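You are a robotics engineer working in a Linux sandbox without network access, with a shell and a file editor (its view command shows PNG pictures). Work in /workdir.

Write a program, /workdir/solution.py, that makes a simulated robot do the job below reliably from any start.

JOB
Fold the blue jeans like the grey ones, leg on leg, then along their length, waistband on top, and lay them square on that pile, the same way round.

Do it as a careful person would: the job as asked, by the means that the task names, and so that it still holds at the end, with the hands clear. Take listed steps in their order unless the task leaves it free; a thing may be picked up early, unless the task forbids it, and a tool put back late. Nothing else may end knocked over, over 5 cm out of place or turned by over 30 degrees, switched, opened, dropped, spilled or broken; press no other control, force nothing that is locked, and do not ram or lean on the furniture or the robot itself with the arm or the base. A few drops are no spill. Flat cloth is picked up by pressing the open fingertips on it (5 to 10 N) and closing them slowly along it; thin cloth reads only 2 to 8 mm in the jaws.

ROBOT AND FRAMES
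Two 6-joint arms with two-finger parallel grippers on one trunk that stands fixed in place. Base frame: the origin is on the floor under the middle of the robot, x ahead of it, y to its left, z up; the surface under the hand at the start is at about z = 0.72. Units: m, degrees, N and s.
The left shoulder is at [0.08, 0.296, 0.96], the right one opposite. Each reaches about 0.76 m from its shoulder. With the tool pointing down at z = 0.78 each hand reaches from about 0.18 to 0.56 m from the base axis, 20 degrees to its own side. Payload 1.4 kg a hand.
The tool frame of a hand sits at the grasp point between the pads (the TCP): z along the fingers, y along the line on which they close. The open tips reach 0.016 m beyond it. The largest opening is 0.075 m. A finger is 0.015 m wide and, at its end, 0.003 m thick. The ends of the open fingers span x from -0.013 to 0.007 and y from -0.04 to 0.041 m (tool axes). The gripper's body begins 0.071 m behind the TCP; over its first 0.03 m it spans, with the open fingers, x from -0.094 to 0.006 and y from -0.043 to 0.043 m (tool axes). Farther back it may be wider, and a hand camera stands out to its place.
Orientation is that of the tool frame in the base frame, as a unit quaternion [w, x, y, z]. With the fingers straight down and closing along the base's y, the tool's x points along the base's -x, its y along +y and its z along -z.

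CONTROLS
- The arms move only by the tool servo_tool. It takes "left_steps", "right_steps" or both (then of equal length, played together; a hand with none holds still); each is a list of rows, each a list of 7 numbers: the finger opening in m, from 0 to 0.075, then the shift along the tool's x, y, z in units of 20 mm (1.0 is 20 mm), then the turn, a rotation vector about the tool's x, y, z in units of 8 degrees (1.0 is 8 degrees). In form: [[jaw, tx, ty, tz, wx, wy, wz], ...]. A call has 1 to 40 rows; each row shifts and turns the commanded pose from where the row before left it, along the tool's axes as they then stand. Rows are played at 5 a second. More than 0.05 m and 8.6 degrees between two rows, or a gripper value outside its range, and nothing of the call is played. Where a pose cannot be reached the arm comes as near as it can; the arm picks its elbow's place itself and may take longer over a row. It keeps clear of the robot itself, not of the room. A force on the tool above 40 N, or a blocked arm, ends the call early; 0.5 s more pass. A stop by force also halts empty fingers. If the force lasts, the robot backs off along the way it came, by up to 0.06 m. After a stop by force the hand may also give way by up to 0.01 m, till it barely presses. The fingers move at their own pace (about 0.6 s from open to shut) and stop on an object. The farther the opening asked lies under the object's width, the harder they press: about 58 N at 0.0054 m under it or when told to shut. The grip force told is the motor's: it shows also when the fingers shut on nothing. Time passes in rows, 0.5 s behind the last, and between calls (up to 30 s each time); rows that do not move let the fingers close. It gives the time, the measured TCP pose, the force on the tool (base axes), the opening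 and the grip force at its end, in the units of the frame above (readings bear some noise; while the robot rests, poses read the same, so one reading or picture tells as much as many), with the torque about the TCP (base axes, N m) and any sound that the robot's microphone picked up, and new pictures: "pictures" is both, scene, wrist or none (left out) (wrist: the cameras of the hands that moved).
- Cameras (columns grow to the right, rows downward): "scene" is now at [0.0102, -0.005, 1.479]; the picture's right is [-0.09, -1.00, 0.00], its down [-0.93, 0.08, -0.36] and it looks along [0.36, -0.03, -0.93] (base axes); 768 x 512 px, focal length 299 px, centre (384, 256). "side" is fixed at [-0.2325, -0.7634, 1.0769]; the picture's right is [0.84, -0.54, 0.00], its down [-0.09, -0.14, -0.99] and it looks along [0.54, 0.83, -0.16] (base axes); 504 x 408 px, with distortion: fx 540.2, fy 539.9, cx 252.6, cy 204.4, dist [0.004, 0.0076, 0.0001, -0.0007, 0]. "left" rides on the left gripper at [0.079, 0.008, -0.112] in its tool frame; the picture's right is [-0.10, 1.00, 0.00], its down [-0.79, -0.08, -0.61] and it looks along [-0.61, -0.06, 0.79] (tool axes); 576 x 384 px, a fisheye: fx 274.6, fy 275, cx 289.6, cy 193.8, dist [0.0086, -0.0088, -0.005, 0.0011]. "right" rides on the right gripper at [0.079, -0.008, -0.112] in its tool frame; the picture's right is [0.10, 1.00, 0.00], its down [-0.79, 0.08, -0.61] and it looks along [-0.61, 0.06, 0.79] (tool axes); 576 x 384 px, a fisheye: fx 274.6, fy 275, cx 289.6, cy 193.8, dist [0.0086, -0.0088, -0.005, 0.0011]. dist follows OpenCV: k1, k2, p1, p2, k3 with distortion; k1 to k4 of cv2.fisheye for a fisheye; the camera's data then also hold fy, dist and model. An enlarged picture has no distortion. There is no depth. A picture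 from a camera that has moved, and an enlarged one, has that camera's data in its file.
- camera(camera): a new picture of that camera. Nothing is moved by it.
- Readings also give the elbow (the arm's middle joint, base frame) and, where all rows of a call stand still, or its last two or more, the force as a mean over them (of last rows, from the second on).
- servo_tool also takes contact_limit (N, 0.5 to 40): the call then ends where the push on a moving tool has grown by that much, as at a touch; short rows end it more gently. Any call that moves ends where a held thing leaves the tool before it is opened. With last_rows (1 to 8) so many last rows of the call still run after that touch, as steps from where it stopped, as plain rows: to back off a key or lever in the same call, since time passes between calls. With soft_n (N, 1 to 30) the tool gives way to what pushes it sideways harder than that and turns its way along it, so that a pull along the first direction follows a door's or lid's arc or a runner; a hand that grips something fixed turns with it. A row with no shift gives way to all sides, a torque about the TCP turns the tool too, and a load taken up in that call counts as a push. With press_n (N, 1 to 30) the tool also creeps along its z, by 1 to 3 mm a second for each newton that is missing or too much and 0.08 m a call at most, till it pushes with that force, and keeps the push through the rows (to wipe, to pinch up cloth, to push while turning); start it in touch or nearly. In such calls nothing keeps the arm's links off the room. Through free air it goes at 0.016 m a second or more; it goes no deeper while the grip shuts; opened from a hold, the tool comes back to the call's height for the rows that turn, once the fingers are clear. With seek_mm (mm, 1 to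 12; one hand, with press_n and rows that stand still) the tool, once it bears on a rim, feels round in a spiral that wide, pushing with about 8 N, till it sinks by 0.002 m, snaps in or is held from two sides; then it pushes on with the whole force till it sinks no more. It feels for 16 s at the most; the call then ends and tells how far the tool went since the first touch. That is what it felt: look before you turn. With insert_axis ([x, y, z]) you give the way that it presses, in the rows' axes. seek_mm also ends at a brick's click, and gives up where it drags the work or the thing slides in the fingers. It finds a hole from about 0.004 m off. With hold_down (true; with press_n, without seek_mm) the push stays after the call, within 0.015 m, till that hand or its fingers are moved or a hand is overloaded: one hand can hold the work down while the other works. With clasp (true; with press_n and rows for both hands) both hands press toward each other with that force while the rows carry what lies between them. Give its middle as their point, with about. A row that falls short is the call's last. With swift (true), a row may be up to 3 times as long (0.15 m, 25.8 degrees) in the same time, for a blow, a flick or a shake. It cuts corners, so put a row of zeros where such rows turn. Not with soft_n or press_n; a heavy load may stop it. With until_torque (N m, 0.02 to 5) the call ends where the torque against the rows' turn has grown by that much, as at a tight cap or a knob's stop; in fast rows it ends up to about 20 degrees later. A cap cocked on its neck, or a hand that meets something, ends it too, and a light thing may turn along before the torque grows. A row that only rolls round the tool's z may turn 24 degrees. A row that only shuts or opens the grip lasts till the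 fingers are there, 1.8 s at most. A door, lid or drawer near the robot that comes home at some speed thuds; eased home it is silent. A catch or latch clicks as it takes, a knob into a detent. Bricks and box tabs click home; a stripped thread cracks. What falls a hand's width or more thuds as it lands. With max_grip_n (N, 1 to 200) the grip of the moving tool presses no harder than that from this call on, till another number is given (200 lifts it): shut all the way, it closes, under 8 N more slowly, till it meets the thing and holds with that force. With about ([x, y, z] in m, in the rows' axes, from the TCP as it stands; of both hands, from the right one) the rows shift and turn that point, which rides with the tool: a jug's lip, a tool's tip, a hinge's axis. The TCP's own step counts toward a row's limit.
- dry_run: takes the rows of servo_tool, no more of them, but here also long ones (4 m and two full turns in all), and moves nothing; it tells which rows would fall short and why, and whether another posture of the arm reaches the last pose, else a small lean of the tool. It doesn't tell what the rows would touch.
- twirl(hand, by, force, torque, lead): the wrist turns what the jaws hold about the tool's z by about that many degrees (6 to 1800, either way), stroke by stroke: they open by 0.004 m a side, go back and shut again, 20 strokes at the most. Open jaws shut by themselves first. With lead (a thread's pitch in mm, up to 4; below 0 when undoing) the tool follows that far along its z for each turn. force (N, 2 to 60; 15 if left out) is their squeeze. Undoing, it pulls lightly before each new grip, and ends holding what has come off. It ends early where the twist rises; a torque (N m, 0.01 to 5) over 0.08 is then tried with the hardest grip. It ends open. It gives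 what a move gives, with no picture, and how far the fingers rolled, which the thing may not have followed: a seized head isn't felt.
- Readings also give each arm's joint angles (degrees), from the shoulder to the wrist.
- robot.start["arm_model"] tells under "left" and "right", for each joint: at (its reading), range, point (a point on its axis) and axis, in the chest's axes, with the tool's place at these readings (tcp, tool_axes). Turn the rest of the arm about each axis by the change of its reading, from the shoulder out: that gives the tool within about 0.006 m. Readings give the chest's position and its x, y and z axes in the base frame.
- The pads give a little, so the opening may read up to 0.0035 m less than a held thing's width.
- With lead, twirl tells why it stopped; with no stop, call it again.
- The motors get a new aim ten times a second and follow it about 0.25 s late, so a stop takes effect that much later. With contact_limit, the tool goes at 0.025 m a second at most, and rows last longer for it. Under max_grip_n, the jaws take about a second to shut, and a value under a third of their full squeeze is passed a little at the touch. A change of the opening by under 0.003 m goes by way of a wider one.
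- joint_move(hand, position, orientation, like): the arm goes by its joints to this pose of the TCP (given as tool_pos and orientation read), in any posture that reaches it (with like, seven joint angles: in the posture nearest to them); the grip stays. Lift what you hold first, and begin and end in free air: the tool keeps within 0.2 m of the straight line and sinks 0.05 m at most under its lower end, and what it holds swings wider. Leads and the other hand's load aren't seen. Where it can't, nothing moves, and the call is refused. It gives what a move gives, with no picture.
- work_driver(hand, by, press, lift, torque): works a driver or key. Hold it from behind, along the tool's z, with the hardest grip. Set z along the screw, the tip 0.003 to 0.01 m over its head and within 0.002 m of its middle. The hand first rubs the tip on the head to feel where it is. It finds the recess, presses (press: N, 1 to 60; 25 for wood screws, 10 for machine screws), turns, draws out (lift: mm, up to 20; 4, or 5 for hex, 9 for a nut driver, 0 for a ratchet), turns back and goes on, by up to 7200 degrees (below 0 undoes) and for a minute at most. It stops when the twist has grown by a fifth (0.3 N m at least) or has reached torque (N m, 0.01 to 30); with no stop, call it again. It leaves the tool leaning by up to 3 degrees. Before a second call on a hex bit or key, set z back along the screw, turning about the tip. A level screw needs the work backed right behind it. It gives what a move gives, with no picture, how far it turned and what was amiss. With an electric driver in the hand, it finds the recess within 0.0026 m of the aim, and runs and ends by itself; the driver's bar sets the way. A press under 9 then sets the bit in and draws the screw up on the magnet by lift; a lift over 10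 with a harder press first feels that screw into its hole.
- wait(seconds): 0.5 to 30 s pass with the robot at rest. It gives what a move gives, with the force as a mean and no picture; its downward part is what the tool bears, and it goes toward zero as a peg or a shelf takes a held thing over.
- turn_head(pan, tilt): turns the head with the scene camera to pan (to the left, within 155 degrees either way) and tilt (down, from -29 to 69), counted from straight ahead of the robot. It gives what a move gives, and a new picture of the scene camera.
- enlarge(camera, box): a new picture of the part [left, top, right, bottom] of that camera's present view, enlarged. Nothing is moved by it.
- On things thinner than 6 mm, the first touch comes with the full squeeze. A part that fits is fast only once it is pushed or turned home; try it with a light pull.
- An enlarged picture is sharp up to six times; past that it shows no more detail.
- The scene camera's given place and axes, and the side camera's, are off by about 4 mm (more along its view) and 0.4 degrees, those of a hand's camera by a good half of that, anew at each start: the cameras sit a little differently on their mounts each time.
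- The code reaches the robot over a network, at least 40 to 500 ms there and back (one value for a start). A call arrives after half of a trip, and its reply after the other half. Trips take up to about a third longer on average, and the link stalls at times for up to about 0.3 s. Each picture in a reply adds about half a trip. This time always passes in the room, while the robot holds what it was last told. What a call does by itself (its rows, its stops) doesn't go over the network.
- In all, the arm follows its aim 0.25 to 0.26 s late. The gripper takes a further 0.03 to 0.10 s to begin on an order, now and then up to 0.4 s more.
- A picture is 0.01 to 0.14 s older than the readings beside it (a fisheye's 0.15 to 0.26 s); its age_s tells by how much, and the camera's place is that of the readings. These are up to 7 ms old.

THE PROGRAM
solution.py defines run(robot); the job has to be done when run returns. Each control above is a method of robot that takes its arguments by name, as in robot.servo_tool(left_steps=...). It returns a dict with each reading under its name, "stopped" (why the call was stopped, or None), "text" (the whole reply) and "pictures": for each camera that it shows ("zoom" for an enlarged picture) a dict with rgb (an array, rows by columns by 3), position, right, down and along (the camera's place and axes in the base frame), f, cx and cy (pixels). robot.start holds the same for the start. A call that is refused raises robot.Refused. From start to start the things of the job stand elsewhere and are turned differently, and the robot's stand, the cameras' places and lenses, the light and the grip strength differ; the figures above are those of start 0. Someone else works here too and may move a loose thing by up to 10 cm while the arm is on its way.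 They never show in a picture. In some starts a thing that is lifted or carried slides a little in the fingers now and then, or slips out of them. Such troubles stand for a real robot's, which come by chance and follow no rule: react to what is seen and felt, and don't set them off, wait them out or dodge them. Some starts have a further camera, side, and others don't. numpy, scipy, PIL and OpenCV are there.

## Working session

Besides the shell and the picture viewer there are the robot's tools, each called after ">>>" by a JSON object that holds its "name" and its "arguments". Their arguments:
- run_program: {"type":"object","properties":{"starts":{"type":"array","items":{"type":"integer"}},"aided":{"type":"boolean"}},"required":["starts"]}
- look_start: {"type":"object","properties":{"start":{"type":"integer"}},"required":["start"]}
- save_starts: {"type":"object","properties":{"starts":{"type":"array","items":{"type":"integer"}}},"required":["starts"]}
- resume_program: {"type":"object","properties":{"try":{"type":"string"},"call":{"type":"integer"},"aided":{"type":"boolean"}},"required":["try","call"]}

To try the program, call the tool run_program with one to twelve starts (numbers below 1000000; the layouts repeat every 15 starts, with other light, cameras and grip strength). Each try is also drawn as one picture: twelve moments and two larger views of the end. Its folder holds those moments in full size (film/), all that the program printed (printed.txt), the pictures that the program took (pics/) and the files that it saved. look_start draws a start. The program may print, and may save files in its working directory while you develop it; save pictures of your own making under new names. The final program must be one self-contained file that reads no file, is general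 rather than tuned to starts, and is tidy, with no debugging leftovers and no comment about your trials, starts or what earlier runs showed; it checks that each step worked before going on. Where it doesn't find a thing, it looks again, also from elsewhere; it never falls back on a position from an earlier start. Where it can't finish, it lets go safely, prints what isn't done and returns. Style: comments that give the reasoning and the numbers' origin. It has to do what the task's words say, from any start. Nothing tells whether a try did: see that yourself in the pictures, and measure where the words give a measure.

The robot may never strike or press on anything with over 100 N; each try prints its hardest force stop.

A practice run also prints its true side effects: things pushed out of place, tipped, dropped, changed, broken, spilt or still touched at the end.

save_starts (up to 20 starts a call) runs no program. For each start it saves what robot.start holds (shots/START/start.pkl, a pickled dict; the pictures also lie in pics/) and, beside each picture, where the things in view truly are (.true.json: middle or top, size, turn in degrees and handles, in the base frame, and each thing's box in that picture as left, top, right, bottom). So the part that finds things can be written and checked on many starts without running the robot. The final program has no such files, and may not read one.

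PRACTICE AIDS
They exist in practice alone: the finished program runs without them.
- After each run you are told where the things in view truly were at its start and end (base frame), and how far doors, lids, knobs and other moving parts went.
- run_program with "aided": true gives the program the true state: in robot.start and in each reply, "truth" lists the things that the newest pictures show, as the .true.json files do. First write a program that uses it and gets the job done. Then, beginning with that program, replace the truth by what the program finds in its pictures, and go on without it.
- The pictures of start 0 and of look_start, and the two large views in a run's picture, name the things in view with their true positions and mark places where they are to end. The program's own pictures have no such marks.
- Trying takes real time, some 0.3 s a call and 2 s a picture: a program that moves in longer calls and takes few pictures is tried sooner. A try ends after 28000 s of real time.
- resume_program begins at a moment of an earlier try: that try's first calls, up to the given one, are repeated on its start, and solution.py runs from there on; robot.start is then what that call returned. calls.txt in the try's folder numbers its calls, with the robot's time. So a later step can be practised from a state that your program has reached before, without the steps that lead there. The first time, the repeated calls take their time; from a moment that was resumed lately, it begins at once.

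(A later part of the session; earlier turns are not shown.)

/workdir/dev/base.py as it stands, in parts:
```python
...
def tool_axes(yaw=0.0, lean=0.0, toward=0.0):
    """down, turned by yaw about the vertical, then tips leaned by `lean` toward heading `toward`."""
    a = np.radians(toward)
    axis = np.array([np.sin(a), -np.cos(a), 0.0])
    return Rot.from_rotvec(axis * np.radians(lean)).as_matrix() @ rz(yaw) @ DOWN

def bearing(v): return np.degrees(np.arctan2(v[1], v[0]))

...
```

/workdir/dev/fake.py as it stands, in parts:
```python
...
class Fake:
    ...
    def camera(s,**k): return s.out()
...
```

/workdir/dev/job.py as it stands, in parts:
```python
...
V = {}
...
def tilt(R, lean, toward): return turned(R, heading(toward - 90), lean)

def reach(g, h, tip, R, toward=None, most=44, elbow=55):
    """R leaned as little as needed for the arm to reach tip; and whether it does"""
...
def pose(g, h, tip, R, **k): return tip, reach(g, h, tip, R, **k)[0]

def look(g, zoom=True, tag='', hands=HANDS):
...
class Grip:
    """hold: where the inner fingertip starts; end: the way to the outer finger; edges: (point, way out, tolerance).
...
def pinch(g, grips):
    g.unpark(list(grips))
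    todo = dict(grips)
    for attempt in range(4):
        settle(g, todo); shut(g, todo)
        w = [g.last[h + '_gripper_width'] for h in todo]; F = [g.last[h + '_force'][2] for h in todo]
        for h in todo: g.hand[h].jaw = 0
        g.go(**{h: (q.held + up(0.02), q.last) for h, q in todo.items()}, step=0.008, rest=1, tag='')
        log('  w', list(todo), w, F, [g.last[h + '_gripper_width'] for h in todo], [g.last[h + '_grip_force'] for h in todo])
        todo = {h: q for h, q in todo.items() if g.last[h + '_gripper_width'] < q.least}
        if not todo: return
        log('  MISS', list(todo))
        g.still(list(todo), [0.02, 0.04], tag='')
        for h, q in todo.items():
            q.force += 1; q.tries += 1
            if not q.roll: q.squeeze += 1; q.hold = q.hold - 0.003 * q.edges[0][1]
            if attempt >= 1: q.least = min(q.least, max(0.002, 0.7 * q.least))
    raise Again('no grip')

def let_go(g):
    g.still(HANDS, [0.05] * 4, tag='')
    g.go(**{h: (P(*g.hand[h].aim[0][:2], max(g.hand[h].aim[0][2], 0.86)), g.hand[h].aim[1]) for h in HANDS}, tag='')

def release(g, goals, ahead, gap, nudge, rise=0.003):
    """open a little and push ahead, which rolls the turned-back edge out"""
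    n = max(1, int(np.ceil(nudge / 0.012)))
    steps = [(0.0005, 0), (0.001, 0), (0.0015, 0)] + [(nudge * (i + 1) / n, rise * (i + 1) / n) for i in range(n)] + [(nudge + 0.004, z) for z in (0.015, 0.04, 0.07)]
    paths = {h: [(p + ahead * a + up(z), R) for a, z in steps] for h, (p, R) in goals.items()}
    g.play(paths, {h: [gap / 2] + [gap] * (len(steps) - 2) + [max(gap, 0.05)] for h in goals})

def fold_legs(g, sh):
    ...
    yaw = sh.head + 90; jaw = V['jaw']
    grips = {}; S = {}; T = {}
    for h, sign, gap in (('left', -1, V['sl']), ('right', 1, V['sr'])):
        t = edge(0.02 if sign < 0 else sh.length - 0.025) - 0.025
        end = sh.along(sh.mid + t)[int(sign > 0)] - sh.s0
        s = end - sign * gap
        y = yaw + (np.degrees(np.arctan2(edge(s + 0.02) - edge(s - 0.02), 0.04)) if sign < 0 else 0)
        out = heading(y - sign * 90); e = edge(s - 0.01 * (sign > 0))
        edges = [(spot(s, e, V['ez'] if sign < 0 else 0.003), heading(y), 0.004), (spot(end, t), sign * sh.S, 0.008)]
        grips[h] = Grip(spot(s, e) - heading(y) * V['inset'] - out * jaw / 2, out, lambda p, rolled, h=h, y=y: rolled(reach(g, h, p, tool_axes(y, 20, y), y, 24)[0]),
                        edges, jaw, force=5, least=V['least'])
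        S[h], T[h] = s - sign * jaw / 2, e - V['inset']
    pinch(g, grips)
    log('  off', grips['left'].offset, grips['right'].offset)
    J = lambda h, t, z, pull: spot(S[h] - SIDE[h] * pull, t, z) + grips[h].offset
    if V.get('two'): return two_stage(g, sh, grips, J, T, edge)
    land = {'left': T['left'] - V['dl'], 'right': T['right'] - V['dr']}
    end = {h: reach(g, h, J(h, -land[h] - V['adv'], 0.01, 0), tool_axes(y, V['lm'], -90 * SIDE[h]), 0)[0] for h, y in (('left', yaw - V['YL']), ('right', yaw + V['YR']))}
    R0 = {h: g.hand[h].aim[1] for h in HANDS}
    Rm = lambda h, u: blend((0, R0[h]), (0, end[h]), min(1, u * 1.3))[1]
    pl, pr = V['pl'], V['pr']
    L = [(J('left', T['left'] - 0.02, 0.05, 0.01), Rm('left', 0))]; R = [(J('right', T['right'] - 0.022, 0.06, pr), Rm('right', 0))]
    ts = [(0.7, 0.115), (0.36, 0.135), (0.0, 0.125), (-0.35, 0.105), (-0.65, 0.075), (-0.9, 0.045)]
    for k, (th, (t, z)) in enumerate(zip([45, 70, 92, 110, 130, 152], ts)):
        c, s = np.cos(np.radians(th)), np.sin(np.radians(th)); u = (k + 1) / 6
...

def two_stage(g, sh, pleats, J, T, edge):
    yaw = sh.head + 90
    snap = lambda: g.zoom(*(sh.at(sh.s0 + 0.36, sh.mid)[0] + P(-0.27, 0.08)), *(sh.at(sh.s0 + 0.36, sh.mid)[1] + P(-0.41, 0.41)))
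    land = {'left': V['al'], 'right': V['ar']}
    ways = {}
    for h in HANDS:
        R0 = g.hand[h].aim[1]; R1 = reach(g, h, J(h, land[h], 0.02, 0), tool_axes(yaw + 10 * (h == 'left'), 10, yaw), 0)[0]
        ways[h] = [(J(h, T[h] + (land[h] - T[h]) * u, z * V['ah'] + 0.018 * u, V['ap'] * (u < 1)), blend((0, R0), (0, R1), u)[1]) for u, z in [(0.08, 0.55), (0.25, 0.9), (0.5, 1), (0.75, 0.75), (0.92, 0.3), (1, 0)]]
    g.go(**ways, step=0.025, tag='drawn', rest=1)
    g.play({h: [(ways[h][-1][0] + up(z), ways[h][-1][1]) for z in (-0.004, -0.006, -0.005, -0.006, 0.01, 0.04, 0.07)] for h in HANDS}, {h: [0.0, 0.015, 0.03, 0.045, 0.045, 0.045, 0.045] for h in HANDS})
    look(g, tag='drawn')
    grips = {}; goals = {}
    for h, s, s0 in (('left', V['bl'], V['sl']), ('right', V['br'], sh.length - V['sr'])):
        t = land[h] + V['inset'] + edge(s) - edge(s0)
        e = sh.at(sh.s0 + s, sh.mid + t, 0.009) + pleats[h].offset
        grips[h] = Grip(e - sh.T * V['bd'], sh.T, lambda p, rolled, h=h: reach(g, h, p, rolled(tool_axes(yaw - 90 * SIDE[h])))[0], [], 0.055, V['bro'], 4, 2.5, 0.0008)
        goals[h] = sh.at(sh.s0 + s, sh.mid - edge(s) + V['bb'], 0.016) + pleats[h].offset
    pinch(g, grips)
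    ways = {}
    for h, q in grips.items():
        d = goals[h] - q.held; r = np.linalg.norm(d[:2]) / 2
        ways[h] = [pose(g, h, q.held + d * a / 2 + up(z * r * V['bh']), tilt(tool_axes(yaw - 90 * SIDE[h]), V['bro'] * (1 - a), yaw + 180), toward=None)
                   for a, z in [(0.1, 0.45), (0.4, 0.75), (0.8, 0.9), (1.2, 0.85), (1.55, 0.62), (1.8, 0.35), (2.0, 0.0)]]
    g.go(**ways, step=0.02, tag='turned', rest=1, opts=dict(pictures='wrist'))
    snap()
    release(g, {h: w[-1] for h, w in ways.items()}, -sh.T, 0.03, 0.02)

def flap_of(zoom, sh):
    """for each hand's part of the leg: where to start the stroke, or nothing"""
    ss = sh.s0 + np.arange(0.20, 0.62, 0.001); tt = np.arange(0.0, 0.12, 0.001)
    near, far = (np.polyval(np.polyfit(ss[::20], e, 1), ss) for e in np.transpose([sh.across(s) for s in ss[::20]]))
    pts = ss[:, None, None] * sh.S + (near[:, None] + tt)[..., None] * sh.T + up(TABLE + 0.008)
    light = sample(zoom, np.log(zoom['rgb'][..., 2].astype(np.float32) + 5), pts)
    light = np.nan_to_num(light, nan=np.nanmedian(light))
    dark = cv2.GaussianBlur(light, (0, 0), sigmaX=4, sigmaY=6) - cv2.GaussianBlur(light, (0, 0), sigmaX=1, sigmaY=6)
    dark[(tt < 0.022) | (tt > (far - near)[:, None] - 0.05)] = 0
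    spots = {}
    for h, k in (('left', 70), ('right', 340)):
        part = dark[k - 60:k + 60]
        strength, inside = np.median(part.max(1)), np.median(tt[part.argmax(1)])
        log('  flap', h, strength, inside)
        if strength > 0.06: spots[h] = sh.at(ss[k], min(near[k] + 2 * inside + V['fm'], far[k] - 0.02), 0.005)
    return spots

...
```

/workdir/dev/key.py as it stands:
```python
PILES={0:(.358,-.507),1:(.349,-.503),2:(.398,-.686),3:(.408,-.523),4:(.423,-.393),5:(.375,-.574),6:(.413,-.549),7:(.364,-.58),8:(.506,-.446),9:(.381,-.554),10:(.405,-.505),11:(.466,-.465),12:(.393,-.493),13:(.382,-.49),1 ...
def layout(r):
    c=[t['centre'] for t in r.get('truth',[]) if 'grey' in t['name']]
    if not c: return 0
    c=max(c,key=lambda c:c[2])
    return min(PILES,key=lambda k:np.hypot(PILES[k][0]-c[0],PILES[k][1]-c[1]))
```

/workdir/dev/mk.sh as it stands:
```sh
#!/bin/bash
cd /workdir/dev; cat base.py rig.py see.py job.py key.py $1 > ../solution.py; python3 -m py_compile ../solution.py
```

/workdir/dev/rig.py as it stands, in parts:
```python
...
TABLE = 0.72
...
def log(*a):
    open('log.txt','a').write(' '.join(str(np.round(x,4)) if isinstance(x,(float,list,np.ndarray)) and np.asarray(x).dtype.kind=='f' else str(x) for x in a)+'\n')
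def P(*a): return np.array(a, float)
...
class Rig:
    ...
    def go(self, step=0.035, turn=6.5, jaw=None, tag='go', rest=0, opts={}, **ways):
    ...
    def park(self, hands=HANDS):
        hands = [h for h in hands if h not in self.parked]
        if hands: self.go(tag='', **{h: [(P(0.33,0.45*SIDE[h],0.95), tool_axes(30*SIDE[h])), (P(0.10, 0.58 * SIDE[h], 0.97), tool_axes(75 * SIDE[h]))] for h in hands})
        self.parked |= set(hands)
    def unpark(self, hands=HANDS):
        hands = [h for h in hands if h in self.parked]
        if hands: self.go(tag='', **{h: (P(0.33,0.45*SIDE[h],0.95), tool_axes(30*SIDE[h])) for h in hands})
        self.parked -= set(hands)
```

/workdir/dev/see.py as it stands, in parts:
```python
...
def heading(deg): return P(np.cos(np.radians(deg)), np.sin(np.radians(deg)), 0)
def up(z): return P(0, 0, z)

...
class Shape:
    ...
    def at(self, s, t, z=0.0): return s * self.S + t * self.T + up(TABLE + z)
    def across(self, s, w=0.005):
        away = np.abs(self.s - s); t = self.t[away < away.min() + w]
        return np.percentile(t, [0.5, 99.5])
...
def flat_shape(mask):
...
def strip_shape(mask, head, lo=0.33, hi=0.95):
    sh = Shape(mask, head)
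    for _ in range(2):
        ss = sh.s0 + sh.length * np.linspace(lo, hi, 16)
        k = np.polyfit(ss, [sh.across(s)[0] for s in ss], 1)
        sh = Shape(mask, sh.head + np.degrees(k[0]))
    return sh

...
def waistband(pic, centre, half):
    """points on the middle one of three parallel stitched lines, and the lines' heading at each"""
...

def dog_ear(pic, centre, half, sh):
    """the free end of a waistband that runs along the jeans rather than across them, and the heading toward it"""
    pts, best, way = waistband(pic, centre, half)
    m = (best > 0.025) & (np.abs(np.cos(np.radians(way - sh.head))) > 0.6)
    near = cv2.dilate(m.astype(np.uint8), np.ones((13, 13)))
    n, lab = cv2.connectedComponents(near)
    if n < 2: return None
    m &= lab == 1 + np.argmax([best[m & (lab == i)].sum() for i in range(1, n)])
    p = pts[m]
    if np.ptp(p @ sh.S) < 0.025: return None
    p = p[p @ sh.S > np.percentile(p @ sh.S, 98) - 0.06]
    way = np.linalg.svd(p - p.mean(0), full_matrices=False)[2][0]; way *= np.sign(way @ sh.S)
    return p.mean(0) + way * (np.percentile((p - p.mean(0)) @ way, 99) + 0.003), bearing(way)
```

```bash
cd /workdir/dev && cat stages.py grid.py tband.py tear.py util.py fin.py; ls ../runs | tail -30
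```

```text
# stages.py run res starts(comma or all) idx.. : one row per start, window centred on the last zoom's blue
from util import *
import sys,re
R=sys.argv[1]; res=float(sys.argv[2]); idx=[int(a) for a in sys.argv[4:]]
ds=sorted(glob.glob(f'/workdir/runs/{R}_*'),key=lambda d:int(re.findall(r'start(\d+)',d)[0])); rows=[]; z=0.73; hx,hy=0.125,0.385
if sys.argv[3]!='all': ds=[f'/workdir/runs/{R}_start{s}' for s in sys.argv[3].split(',')]
for d in ds:
    fs=sorted(glob.glob(d+'/pics/*zoom.png'))
    if not fs: continue
    get=lambda i: load(fs[max(-len(fs),min(i,len(fs)-1))])
    p=get(idx[-1]); b=blueness(p['rgb']); w=np.median(b[b<-0.45]); v,u=np.nonzero(cv2.erode((b>w+0.87).astype(np.uint8),np.ones((7,7))))
    r=p['along']+np.outer((u-p['cx'])/p['f'],p['right'])+np.outer((v-p['cy'])/p['f'],p['down'])
    q=p['position']+r*((z-p['position'][2])/r[:,2:]); c=np.percentile(q,[0.5,99.5],axis=0).mean(0); ims=[]
    for i in idx:
        a=topdown(get(i),c[0]-hx,c[0]+hx,c[1]-hy,c[1]+hy,z,res,grid=0)[:int(2*hx/res)-1,:int(2*hy/res)-1]
        a=np.clip(a*(125/np.median(a[a>0])),0,255).astype(np.uint8); cv2.putText(a,re.findall(r'start(\d+)',d)[0],(a.shape[1]//2+30,14),0,0.5,(255,255,255),1); ims.append(np.pad(a,((0,2),(0,2),(0,0))))
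    rows.append(np.hstack(ims))
Image.fromarray(np.vstack(rows)).save('/workdir/pics/m.png')
# grid.py run idx cols res [halfx] : the idx-th zoom of each start, top-down, centred on the blue
from util import *
import sys,re,os
R=sys.argv[1]; idx=int(sys.argv[2]); cols=int(sys.argv[3]); res=float(sys.argv[4]); hx=float(sys.argv[5]) if len(sys.argv)>5 else 0.15; hy=float(sys.argv[6]) if len(sys.argv)>6 else 0.39
z=float(sys.argv[7]) if len(sys.argv)>7 else 0.73
ds=sorted(glob.glob(f'/workdir/runs/{R}_*'),key=lambda d:int(re.findall(r'start(\d+)',d)[0]))
ims=[]
for d in ds:
    fs=sorted(glob.glob(d+'/pics/*zoom.png'))
    if not -len(fs)<=idx<len(fs): continue
    p=load(fs[idx]); b=blueness(p['rgb']); w=np.median(b[b<-0.45]); v,u=np.nonzero(cv2.erode((b>w+0.87).astype(np.uint8),np.ones((7,7))))
    r=p['along']+np.outer((u-p['cx'])/p['f'],p['right'])+np.outer((v-p['cy'])/p['f'],p['down'])
    q=p['position']+r*((z-p['position'][2])/r[:,2:]); c=np.percentile(q,[0.5,99.5],axis=0).mean(0)
    a=topdown(p,c[0]-hx,c[0]+hx,c[1]-hy,c[1]+hy,z,res,grid=0)[:int(2*hx/res)-1,:int(2*hy/res)-1]
    a=np.clip(a*(125/np.median(a[a>0])),0,255).astype(np.uint8); cv2.putText(a,re.findall(r'start(\d+)',d)[0],(a.shape[1]-75,22),0,0.6,(255,255,255),2); ims.append(np.pad(a,((0,2),(0,2),(0,0))))
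while len(ims)%cols: ims.append(ims[0]*0)
Image.fromarray(np.vstack([np.hstack(ims[i:i+cols]) for i in range(0,len(ims),cols)])).save('/workdir/pics/m.png')
from util import *
exec(open('rig.py').read()); exec(open('see.py').read())
import sys
rows=[]
for a in sys.argv[1:]:
    R,s,i=a.split(':'); fs=sorted(glob.glob(f'/workdir/runs/{R}_start{s}/pics/*.png')); zs=[k for k,f in enumerate(fs) if f.endswith('zoom.png')]
    z=load(fs[zs[int(i)]]); v=View(load(fs[zs[int(i)]-1])); sh=Shape(v.blue,-93)
    c=sh.at(sh.s0+0.12,sh.across(sh.s0+0.15).mean(),0.015); t0=time.time()
    pts,best,way=waistband(z,c,0.18); t0=time.time()-t0
    rgb=np.nan_to_num(np.stack([sample(z,z['rgb'][...,k].astype(np.float32),pts) for k in range(3)],-1))
    m=best>0.025; col=cv2.cvtColor(np.stack([-way,0*way+255,np.clip(best*2500,0,255)],-1).astype(np.uint8),cv2.COLOR_HSV2RGB)
    rgb[m]=col[m]; e=dog_ear(z,c,0.18,sh)
    if e: q=(e[0]-pts[0,0])/0.001; cv2.circle(rgb,(int(q[1]),int(q[0])),4,(255,255,255),1); print(e)
    rows.append(rgb[::-1,::-1].astype(np.uint8)[25:-25,25:-25]); print(a,'%.2fs'%t0,m.sum(),np.percentile(best[m],[50,90]) if m.any() else 0,np.median(way[m]) if m.any() else 0)
while len(rows)%5: rows.append(rows[0]*0)
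Image.fromarray(np.vstack([np.hstack(rows[i:i+5]) for i in range(0,len(rows),5)])).save('/workdir/pics/m.png')
from util import *
exec(open('rig.py').read()); exec(open('see.py').read())
import sys
rows=[]
for a in sys.argv[1:]:
    R,s,i=a.split(':'); fs=sorted(glob.glob(f'/workdir/runs/{R}_start{s}/pics/*.png')); zs=[k for k,f in enumerate(fs) if f.endswith('zoom.png')]
    z=load(fs[zs[int(i)]]); v=View(load(fs[zs[int(i)]-1])); sh=strip_shape(v.blue,-93)
    near=np.median([sh.across(s)[0] for s in sh.s1-np.linspace(0.03,0.4,9)])
    ss=sh.s0+np.arange(-0.02,0.28,0.0008); tt=near+np.arange(0.25,-0.01,-0.0008)
    pts=ss[None,:,None]*sh.S+tt[:,None,None]*sh.T+up(0.735)
    rgb=np.stack([sample(z,z['rgb'][...,c].astype(np.float32),pts) for c in range(3)],-1); rgb=np.nan_to_num(rgb)
    b=np.nan_to_num(sample(z,blueness(z['rgb']),pts))
    o=np.clip((cv2.medianBlur(np.clip((b+1)*100,0,255).astype(np.uint8),15)/100-1-b)*1200,0,255)
    l=np.log(rgb[...,2]+5); d=np.clip((cv2.GaussianBlur(l,(0,0),6)-cv2.GaussianBlur(l,(0,0),1))*900,0,255)
    rows.append(np.vstack([np.clip(rgb*1.2,0,255),np.stack([o,o*0.6+d*0.4,d],-1)]).astype(np.uint8)); print(z['rgb'].shape,z['f'])
Image.fromarray(np.hstack(rows)).save('/workdir/pics/m.png')
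from base import *
import json,glob
from PIL import Image
np.set_printoptions(precision=4,suppress=True,linewidth=200)
def load(f):
    f=f.replace('.png','')
    d=json.load(open(f+'.json'))
    for k in ('position','right','down','along'): d[k]=np.array(d[k])
    d['rgb']=np.array(Image.open(f+'.png').convert('RGB'))
    return d
def topdown(pic,x0,x1,y0,y1,z,res=0.001,grid=0.05):
    X,Y=np.meshgrid(np.arange(x1,x0,-res),np.arange(y1,y0,-res),indexing='ij')
    uv=project(pic,np.stack([X,Y,np.full_like(X,z)],-1)).astype(np.float32)-0.5
    im=cv2.remap(pic['rgb'],uv[...,0],uv[...,1],cv2.INTER_CUBIC)
    if grid:
        for x in np.arange(np.ceil(x0/grid)*grid,x1,grid):
            for y in np.arange(np.ceil(y0/grid)*grid,y1,grid):
                cv2.circle(im,(int(round((y1-y)/res)),int(round((x1-x)/res))),1,(255,255,0),-1)
        for x in np.arange(np.ceil(x0/0.1)*0.1,x1,0.1): cv2.putText(im,'%.1f'%x,(0,int((x1-x)/res)+4),0,0.4,(255,255,0))
        for y in np.arange(np.ceil(y0/0.1)*0.1,y1,0.1): cv2.putText(im,'%.1f'%y,(int((y1-y)/res)-12,12),0,0.4,(255,255,0))
    return im
# fin.py run : the last zoom of each start at pile height, with the true pile outline
from util import *
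import sys,re
T={0:(.358,-.507,-88),1:(.349,-.503,-76),2:(.398,-.686,-96),3:(.408,-.523,-92),4:(.423,-.393,-100),5:(.375,-.574,-112),6:(.413,-.549,-87),7:(.364,-.58,-100),8:(.506,-.446,-105),9:(.381,-.554,-91),10:(.405,-.505,-108),11:(.466,-.465,-111),12:(.393,-.493,-94),13:(.382,-.49,-81),14:(.394,-.619,-93)}
ims=[]; res=0.0011
for d in sorted(glob.glob(f'/workdir/runs/{sys.argv[1]}_*'),key=lambda d:int(re.findall(r'start(\d+)',d)[0])):
    k=int(re.findall(r'start(\d+)',d)[0]); p=load(sorted(glob.glob(d+'/pics/*zoom.png'))[-1])
    l=[l for l in open(d+'/log.txt') if l.startswith('pile')][-1]; v=[float(x) for x in re.findall(r'-?\d+\.\d*',l)]; c=v[:2]; h=np.radians(v[3])
    a=topdown(p,c[0]-0.2,c[0]+0.2,c[1]-0.19,c[1]+0.19,0.795,res,grid=0)[:362,:344]
    a=np.clip(a*(115/np.median(a[a>0])),0,255).astype(np.uint8)
    D=np.array([np.cos(h),np.sin(h)]); N=np.array([-D[1],D[0]])
    for u,w in ((1,1),(1,-1),(-1,-1),(-1,1)):
        q=u*0.132*D+w*0.1*N; cv2.circle(a,(int((0.19-q[1])/res),int((0.2-q[0])/res)),3,(255,255,0),-1)
    cv2.putText(a,str(k),(4,22),0,0.7,(255,255,255),2); ims.append(np.pad(a,((0,2),(0,2),(0,0))))
while len(ims)%4: ims.append(ims[0]*0)
Image.fromarray(np.vstack([np.hstack(ims[i:i+4]) for i in range(0,len(ims),4)])).save('/workdir/pics/m.png')
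027_start2
027_start3
027_start5
027_start7
027_start8
027_start9
028_start105
028_start106
028_start107
028_start108
028_start109
028_start110
028_start111
028_start112
028_start114
028_start115
028_start116
028_start119
029_start120
029_start121
029_start122
029_start123
029_start124
029_start125
029_start126
029_start127
029_start129
029_start130
029_start131
029_start134
```

```bash
cd /workdir/dev && python3 stages.py 029 0.0008 120,123,126,129 -1 && python3 -c "
from PIL import Image
im=Image.open('/workdir/pics/m.png'); print(im.size)"
```

```text
(963, 1252)
```

View /workdir/pics/m.png

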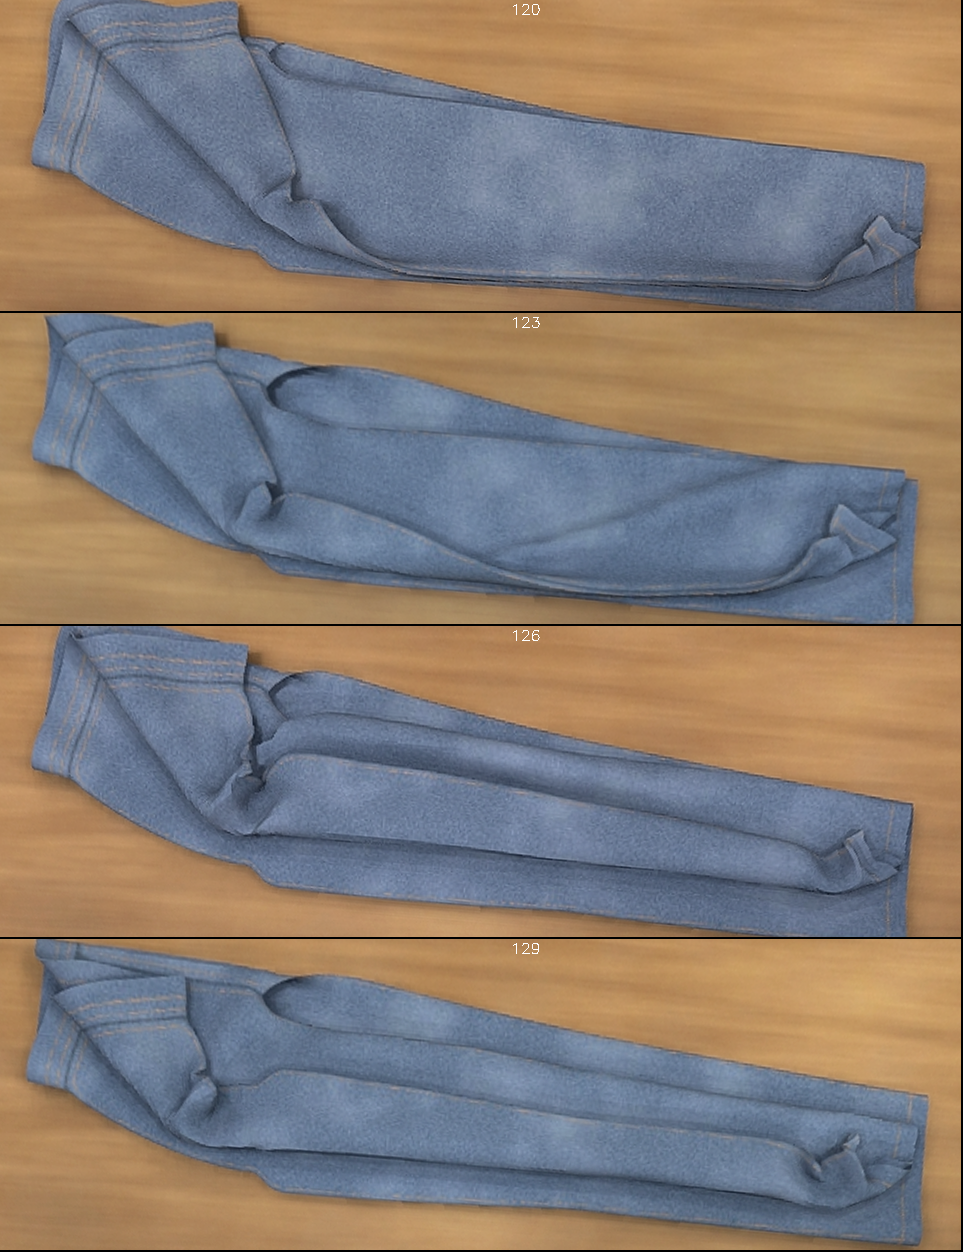

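```bash
cd /workdir/dev && python3 grid.py 027 0 3 0.0016 0.13 0.39 && cp ../pics/m.png ../pics/m1.png && python3 fin.py 027
```

```text
(no output)
```

View /workdir/pics/m1.png

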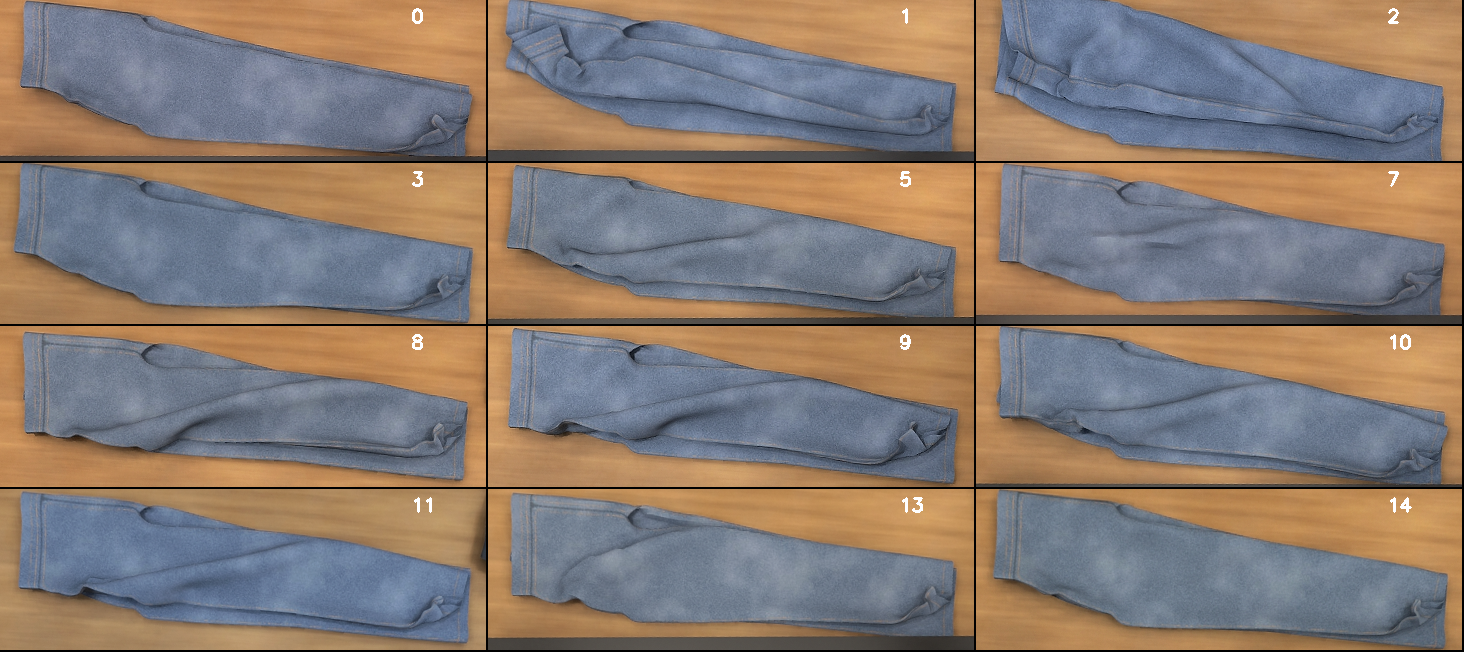

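View /workdir/pics/m.png

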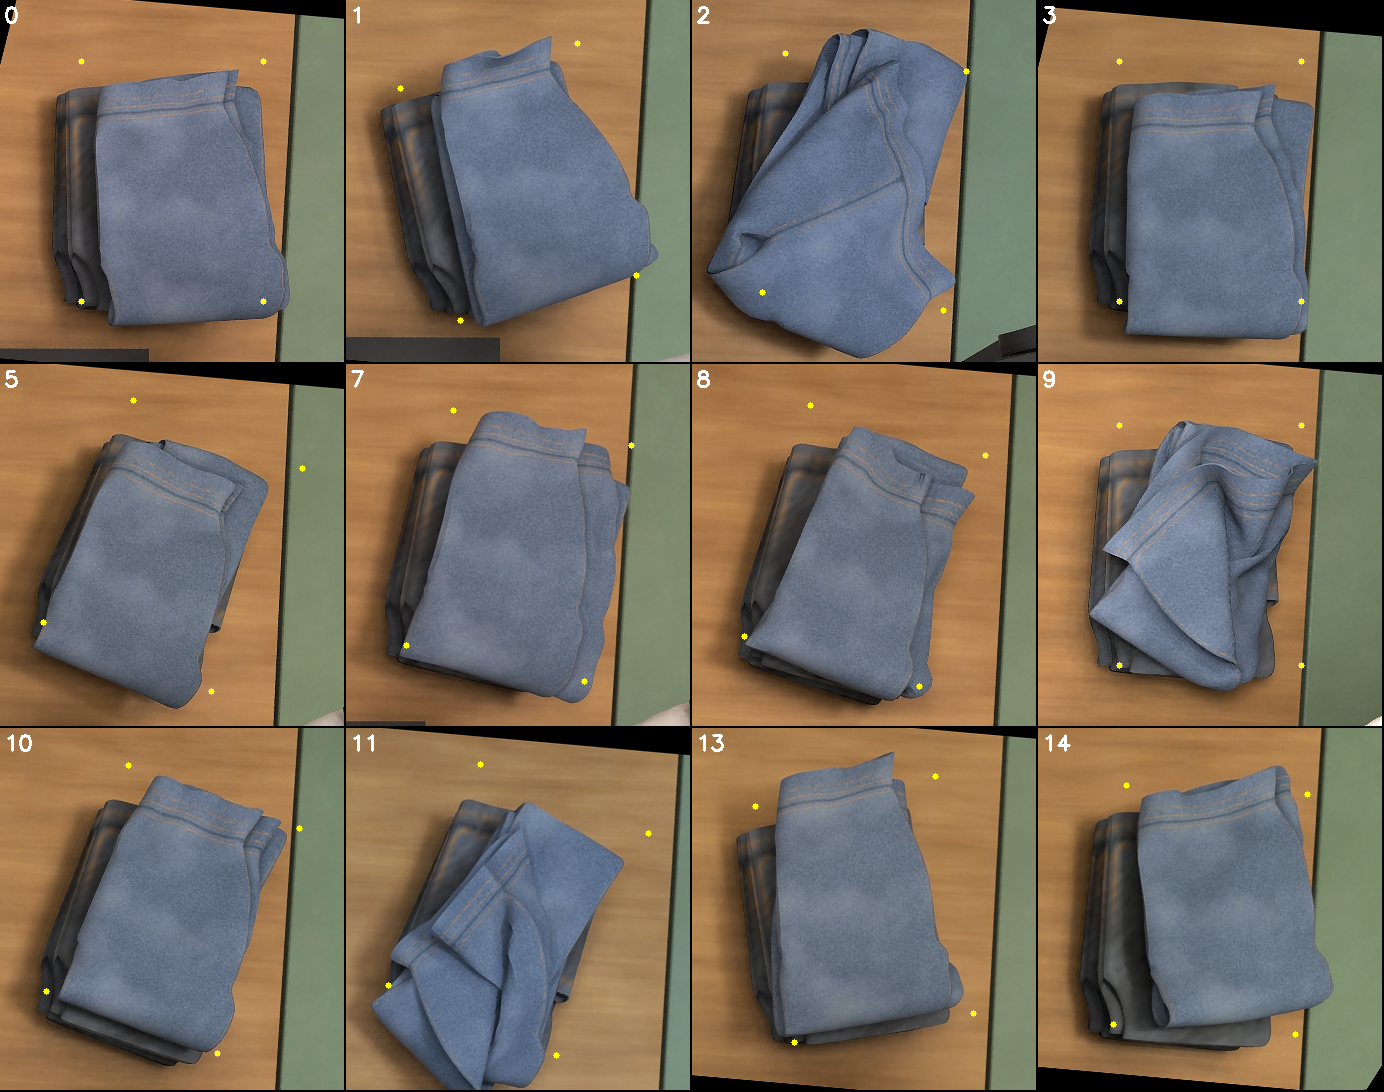

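```bash
cd /workdir/dev && python3 - <<'E'
s=open('see.py').read()
i=s.index('def dog_ear')
s=s[:i]+'''def dog_ear(pic, centre, half, sh):
    """the free end of a waistband that runs along the jeans rather than across them, and the heading toward it"""
    pts, best, way = waistband(pic, centre, half)
    m = (best > 0.03) & (np.abs(np.cos(np.radians(way - sh.head))) > 0.6)
    if m.sum() < 60: return None
    p, w, a = pts[m], best[m], way[m]
    lines = []
    for k in np.argsort(-w)[:400:4]:
        for turn in (-5, 0, 5):
            u = heading(a[k] + turn); u *= np.sign(u @ sh.S)
            along, off = (p - p[k]) @ u, (p - p[k]) @ np.cross(up(1), u)
            on = (np.abs(off) < 0.004 + 0.06 * np.abs(along)) & (np.abs(np.cos(np.radians(a - a[k]))) > 0.92)
            marks = np.unique(np.round(along[on], 3)); gaps = np.nonzero(np.diff(marks) > 0.009)[0]
            lo = max([marks[i + 1] for i in gaps if marks[i + 1] <= 0], default=marks[0]); hi = min([marks[i] for i in gaps if marks[i] >= 0], default=marks[-1])
            on &= (along > lo - 0.001) & (along < hi + 0.001)
            lines.append((w[on].sum(), hi - lo, on, u))
    score, length, on, u = max(lines, key=lambda l: l[0])
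    log('  band', score, length)
    if length < 0.025 or score < 6: return None
    p = p[on]; p = p[p @ u > (p @ u).max() - 0.05]
    way = np.linalg.svd(p - p.mean(0), full_matrices=False)[2][0]; way *= np.sign(way @ u)
    return p.mean(0) + way * (np.percentile((p - p.mean(0)) @ way, 99) + 0.004), bearing(way)
'''
open('see.py','w').write(s)
E
rm -f log.txt; python3 tband.py 029:120:-1 029:123:-1 029:126:-1 029:129:-1 027:1:0 027:2:0 027:0:0 027:5:0 027:8:0 027:9:0; cat log.txt
```

```text
(array([0.4148, 0.2155, 0.735 ]), np.float64(-81.49658436894126))
029:120:-1 0.08s 848 [0.0511 0.0769] -120.0
(array([0.4802, 0.2265, 0.735 ]), np.float64(-83.7938633239833))
029:123:-1 0.08s 872 [0.0507 0.0767] -100.0
(array([0.4372, 0.1541, 0.735 ]), np.float64(-93.89852711452079))
029:126:-1 0.08s 1105 [0.0487 0.0856] -90.0
(array([0.4129, 0.2245, 0.735 ]), np.float64(-85.49318517759671))
029:129:-1 0.08s 769 [0.0494 0.0883] -100.0
(array([0.3611, 0.2884, 0.735 ]), np.float64(-70.74253231355925))
027:1:0 0.08s 682 [0.049  0.0884] -110.0
027:2:0 0.08s 699 [0.0525 0.0907] -10.0
027:0:0 0.08s 614 [0.0681 0.1124] 0.0
027:5:0 0.08s 573 [0.0636 0.1088] -160.0
027:8:0 0.08s 613 [0.0702 0.1102] 0.0
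027:9:0 0.08s 655 [0.0653 0.1117] 0.0
  band 15.367992 0.102
  band 20.38809 0.101
  band 32.36465 0.128
  band 22.366245 0.089
  band 10.179147 0.037
```

View /workdir/pics/m.png

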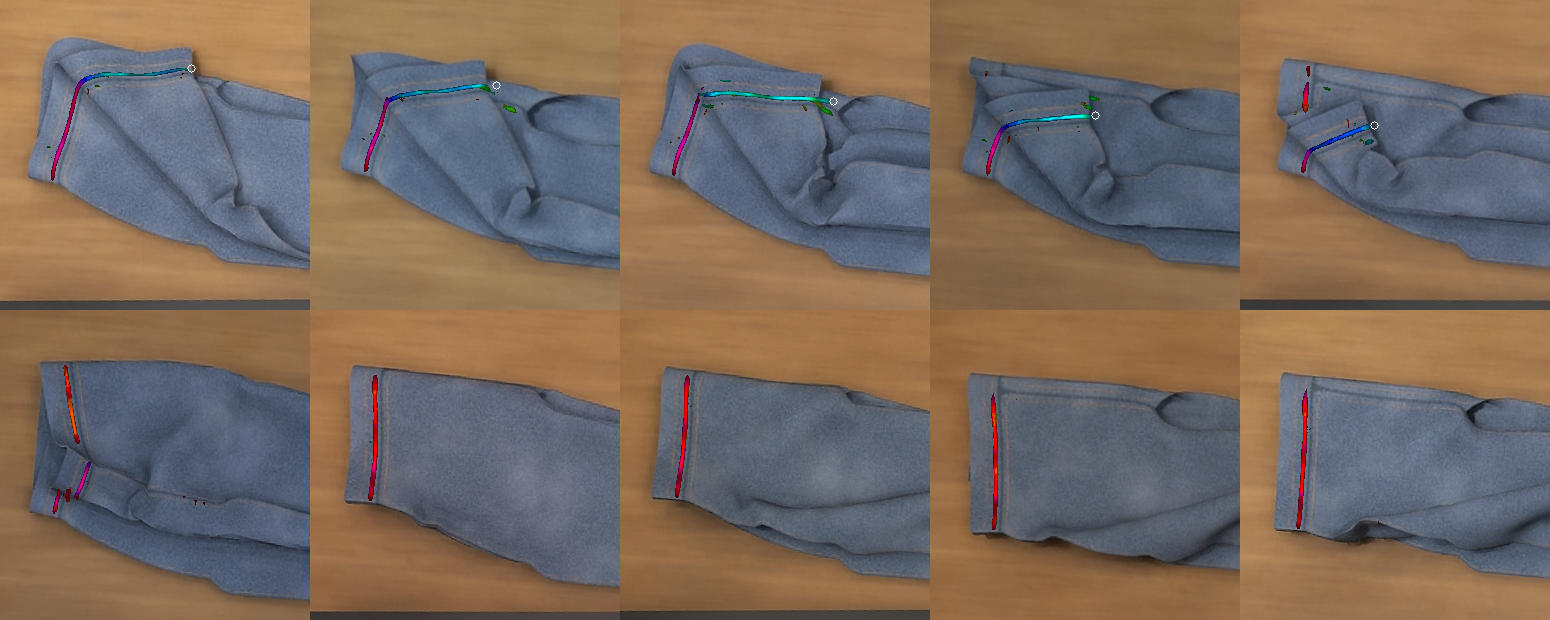

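```bash
cd /workdir/dev && python3 - <<'E'
s=open('job.py').read()
i=s.index('def two_stage'); j=s.index('def flap_of')
s=s[:i]+'''def find_ear(pic, sh):
    return dog_ear(pic, sh.at(sh.s0 + 0.12, sh.across(sh.s0 + 0.15).mean(), 0.015), 0.18, sh)

def turn_corner(g, sh, ear, corner):
    end, head = ear; offset = np.zeros(3)
    g.unpark(['left'])
    r = g.go(left=pose(g, 'left', end + up(0.06) - heading(head + 90) * 0.02, tool_axes(head + 90)), jaw=0.075, rest=2, opts=dict(pictures='wrist'))
    close = dog_ear(r['pictures']['left'], end, 0.12, sh)
    log('  ear', end, head, 'wrist', *(close or ()))
    if close and np.linalg.norm(close[0] - end) < 0.04: offset = close[0] - end; end = close[0]
    u = heading(head); yaw = head + 90; depth = V['cd']
    edge = end * P(1, 1, 0) - heading(yaw) * V['ci'] + up(TABLE + V['cz'])
    axes = lambda p, rolled: reach(g, 'left', p, rolled(tool_axes(yaw)), yaw)[0]
    if V['cr']: q = Grip(edge - u * depth, u, axes, [], V['cj'], V['cr'], V['cf'], V['cs'], 0.003)
    else: q = Grip(edge - u * 0.065, u, axes, [(edge, u, 1)][:0], 0.05, 0, 3, 3, 0.003)
    pinch(g, {'left': q})
    goal = corner + sh.S * (0.027 + V['ci']) + sh.T * V['cb'] + offset + up(0.018)
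    d = goal - q.held; r = np.linalg.norm(d[:2]) / 2; turn = sh.head + 180 - yaw
    way = [pose(g, 'left', q.held + d * a / 2 + up(z * r * V['ch']), tilt(tool_axes(yaw + turn * a / 2), 13 * (1 - a), head + 180 + turn * a / 2))
           for a, z in [(0.1, 0.35), (0.4, 0.7), (0.8, 0.88), (1.2, 0.85), (1.55, 0.62), (1.8, 0.35), (2.0, 0.0)]]
    g.go(left=way, step=0.02, tag='corner', rest=1, opts=dict(pictures='both'))
    release(g, {'left': way[-1]}, -sh.T, 0.03, 0.02)

'''+s[j:]
s=s.replace("    if V.get('two'): return two_stage(g, sh, grips, J, T, edge)\n","")
s=s.replace("(spot(end, t), sign * sh.S, 0.008)]\n","(spot(end, t), sign * sh.S, 0.008)][:1 + (gap < 0.12)]\n")
s=s.replace("if not q.roll: q.squeeze += 1;","if not q.roll and q.edges: q.squeeze += 1;")
open('job.py','w').write(s)
E
cat > exp24.py <<'E'
def run(robot):
    import warnings; warnings.simplefilter('ignore')
    g=Rig(robot)
    robot.turn_head(pan=-5,tilt=60); g.park()
    k=layout(robot.camera(camera='scene')); log('layout',k)
    V.update(K=12,sl=0.19,sr=0.036,jaw=0.05,inset=0.010,ez=0.004,least=0.0028,dl=0.06,dr=0.05,adv=0.018,z=0.02,YL=45,YR=45,lm=20,pl=0.005,pr=-0.02,pull=0.013,hr=0.85,
             cd=0.03,ci=0.018,cz=0.012,cj=0.06,cr=13,cf=3.5,cs=2,cb=0.015,ch=1)
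    V.update({1:dict(YL=0),2:dict(sl=0.22),3:dict(cd=0.04,cj=0.07),4:dict(YR=80),5:dict(YR=0),6:dict(sl=0.17),7:dict(pr=-0.01,YL=0,YR=0,lm=0),
              8:dict(cr=20),9:dict(sl=0.25),10:dict(cr=0),11:dict(YL=-30,ci=0.0)}.get(k,{}))
    v=look(g,False,'flat'); flat=sh=flat_shape(v.blue)
    try:
        log('legs'); fold_legs(g,sh)
        for i in range(3):
            v=look(g,tag='legs'); sh=strip_shape(v.blue,sh.head)
            ear=find_ear(v.zoom,sh)
            if not ear or i==2: break
            t=sh.across(sh.s0+0.03)[0]
            turn_corner(g,sh,ear,sh.at(sh.along(t+0.02)[0],t))
    except Again as e: log('GAVE UP',e); let_go(g); look(g,tag='end')
E
./mk.sh exp24.py && rm -f log.txt && python3 fake.py 0 1 4 8 && cat log.txt | cut -c1-160 | head -70
```

```text
start 0 time 34 calls 17
start 1 time 34 calls 17
start 4 time 34 calls 17
start 8 time 34 calls 17
layout 0
legs
  settle l [0.001] F [ 0.1  0.2 -0.3] tq -0.01 trim 0.0 err [-25.   3. -40.] lean 20
  settle r [0.001 0.001] F [-0.6  0.4 -0.6] tq 0.01 trim 0.0 err [-25.   1. -36.] lean 15
  w ['left', 'right'] [0.011 0.011] [-0.3 -0.6] [0.011 0.011] [50, 50]
  off [-0.0239  0.0033 -0.    ] [-0.0237 -0.0001 -0.    ]
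down   t=22.1 L [0.271 0.177 0.733] err [-9.  1. -7.] [0. 1. 1.] F [ 0.1  0.2 -0.3] w 0.011 
down   t=22.1 R [ 0.224 -0.244  0.735] err [-9.  3. -5.] [ 0.  2. -1.] F [-0.6  0.4 -0.6] w 0.011 
tight  t=24.0 L [0.27  0.189 0.737] err [-10.   4.  -3.] [ 0.  2. -1.] F [ 0.1  0.2 -0.3] w 0.011 
tight  t=24.0 R [ 0.221 -0.283  0.739] err [-11.  -3.  -1.] [-0.  2.  1.] F [-0.6  0.4 -0.6] w 0.011 
adv    t=25.5 L [0.263 0.182 0.743] err [ 1. -3.  3.] [-1. -1.  1.] F [ 0.1  0.2 -0.3] w 0.011 
adv    t=25.5 R [ 0.216 -0.283  0.74 ] err [ 2. -4. -0.] [-0. -2.  1.] F [-0.6  0.4 -0.6] w 0.011 
layout 0
legs
  settle l [0.001] F [ 0.1  0.2 -0.2] tq -0.04 trim 0.0 err [-25.   3. -39.] lean 20
  settle r [0.001 0.001] F [0.3 0.6 0. ] tq -0.00 trim 0.0 err [-25.   1. -36.] lean 15
  w ['left', 'right'] [0.011 0.011] [-0.2  0. ] [0.011 0.011] [50, 50]
  off [-0.0241  0.0032 -0.    ] [-0.0237  0.     -0.    ]
down   t=22.3 L [0.269 0.181 0.733] err [-9.  1. -7.] [0. 1. 1.] F [ 0.1  0.2 -0.2] w 0.011 
down   t=22.3 R [ 0.221 -0.246  0.735] err [-9.  3. -5.] [ 0.  2. -1.] F [0.3 0.6 0. ] w 0.011 
tight  t=24.2 L [0.268 0.193 0.737] err [-11.   4.  -3.] [ 0.  2. -1.] F [ 0.1  0.2 -0.2] w 0.011 
tight  t=24.2 R [ 0.218 -0.285  0.739] err [-10.  -3.  -1.] [0. 2. 1.] F [0.3 0.6 0. ] w 0.011 
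adv    t=25.7 L [0.261 0.187 0.743] err [ 1. -3.  3.] [-1. -1.  1.] F [ 0.1  0.2 -0.2] w 0.011 
adv    t=25.7 R [ 0.212 -0.285  0.74 ] err [ 2. -4. -0.] [-0. -2.  1.] F [0.3 0.6 0. ] w 0.011 
layout 0
legs
  settle l [0.001] F [-0.4  1.2  0.4] tq -0.00 trim 0.0 err [-27.  -2. -43.] lean 23
  settle r [0.001 0.001] F [ 0.7 -0.8  0.8] tq 0.03 trim 0.0 err [-28.  -4. -43.] lean 23
  w ['left', 'right'] [0.011 0.011] [0.4 0.8] [0.011 0.011] [50, 50]
  off [-0.0264 -0.0017 -0.    ] [-0.0268 -0.005  -0.    ]
down   t=22.5 L [0.308 0.28  0.732] err [-7. -0. -8.] [-1.  1. -1.] F [-0.4  1.2  0.4] w 0.011 
down   t=22.5 R [ 0.266 -0.144  0.732] err [-8. -3. -8.] [-1.  1. -1.] F [ 0.7 -0.8  0.8] w 0.011 
tight  t=24.4 L [0.308 0.288 0.736] err [-7. -0. -4.] [-1.  2. -1.] F [-0.4  1.2  0.4] w 0.011 
tight  t=24.4 R [ 0.265 -0.177  0.743] err [-7. -3.  3.] [0. 1. 1.] F [ 0.7 -0.8  0.8] w 0.011 
adv    t=25.9 L [0.301 0.29  0.743] err [3. 1. 3.] [-0. -2. -1.] F [-0.4  1.2  0.4] w 0.011 
adv    t=25.9 R [ 0.255 -0.17   0.743] err [1. 3. 3.] [ 1. -1. -1.] F [ 0.7 -0.8  0.8] w 0.011 
layout 0
legs
  settle l [0.001] F [-0.5 -0.2 -0.7] tq -0.03 trim 0.0 err [-22.  -0. -43.] lean 40
  settle r [0.001 0.001] F [-0.4 -0.5 -0.2] tq -0.03 trim 0.0 err [-29.  -0. -48.] lean 32
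  w ['left', 'right'] [0.011 0.011] [-0.7 -0.2] [0.011 0.011] [50, 50]
  off [-0.0207  0.0003 -0.    ] [-0.0281 -0.0014 -0.    ]
down   t=22.5 L [0.373 0.208 0.73 ] err [ -9.  -3. -10.] [-0.  2.  1.] F [-0.5 -0.2 -0.7] w 0.011 
down   t=22.5 R [ 0.323 -0.204  0.732] err [-9.  2. -8.] [ 0.  2. -1.] F [-0.4 -0.5 -0.2] w 0.011 
tight  t=24.4 L [0.369 0.221 0.732] err [-14.   3.  -8.] [-0.  2. -1.] F [-0.5 -0.2 -0.7] w 0.011 
tight  t=24.4 R [ 0.322 -0.24   0.743] err [-8. -1.  3.] [1. 1. 1.] F [-0.4 -0.5 -0.2] w 0.011 
adv    t=25.9 L [0.367 0.218 0.744] err [ 3. -2.  4.] [-1. -1. -0.] F [-0.5 -0.2 -0.7] w 0.011 
adv    t=25.9 R [ 0.314 -0.234  0.743] err [2. 3. 3.] [ 1. -1. -0.] F [-0.4 -0.5 -0.2] w 0.011 
```

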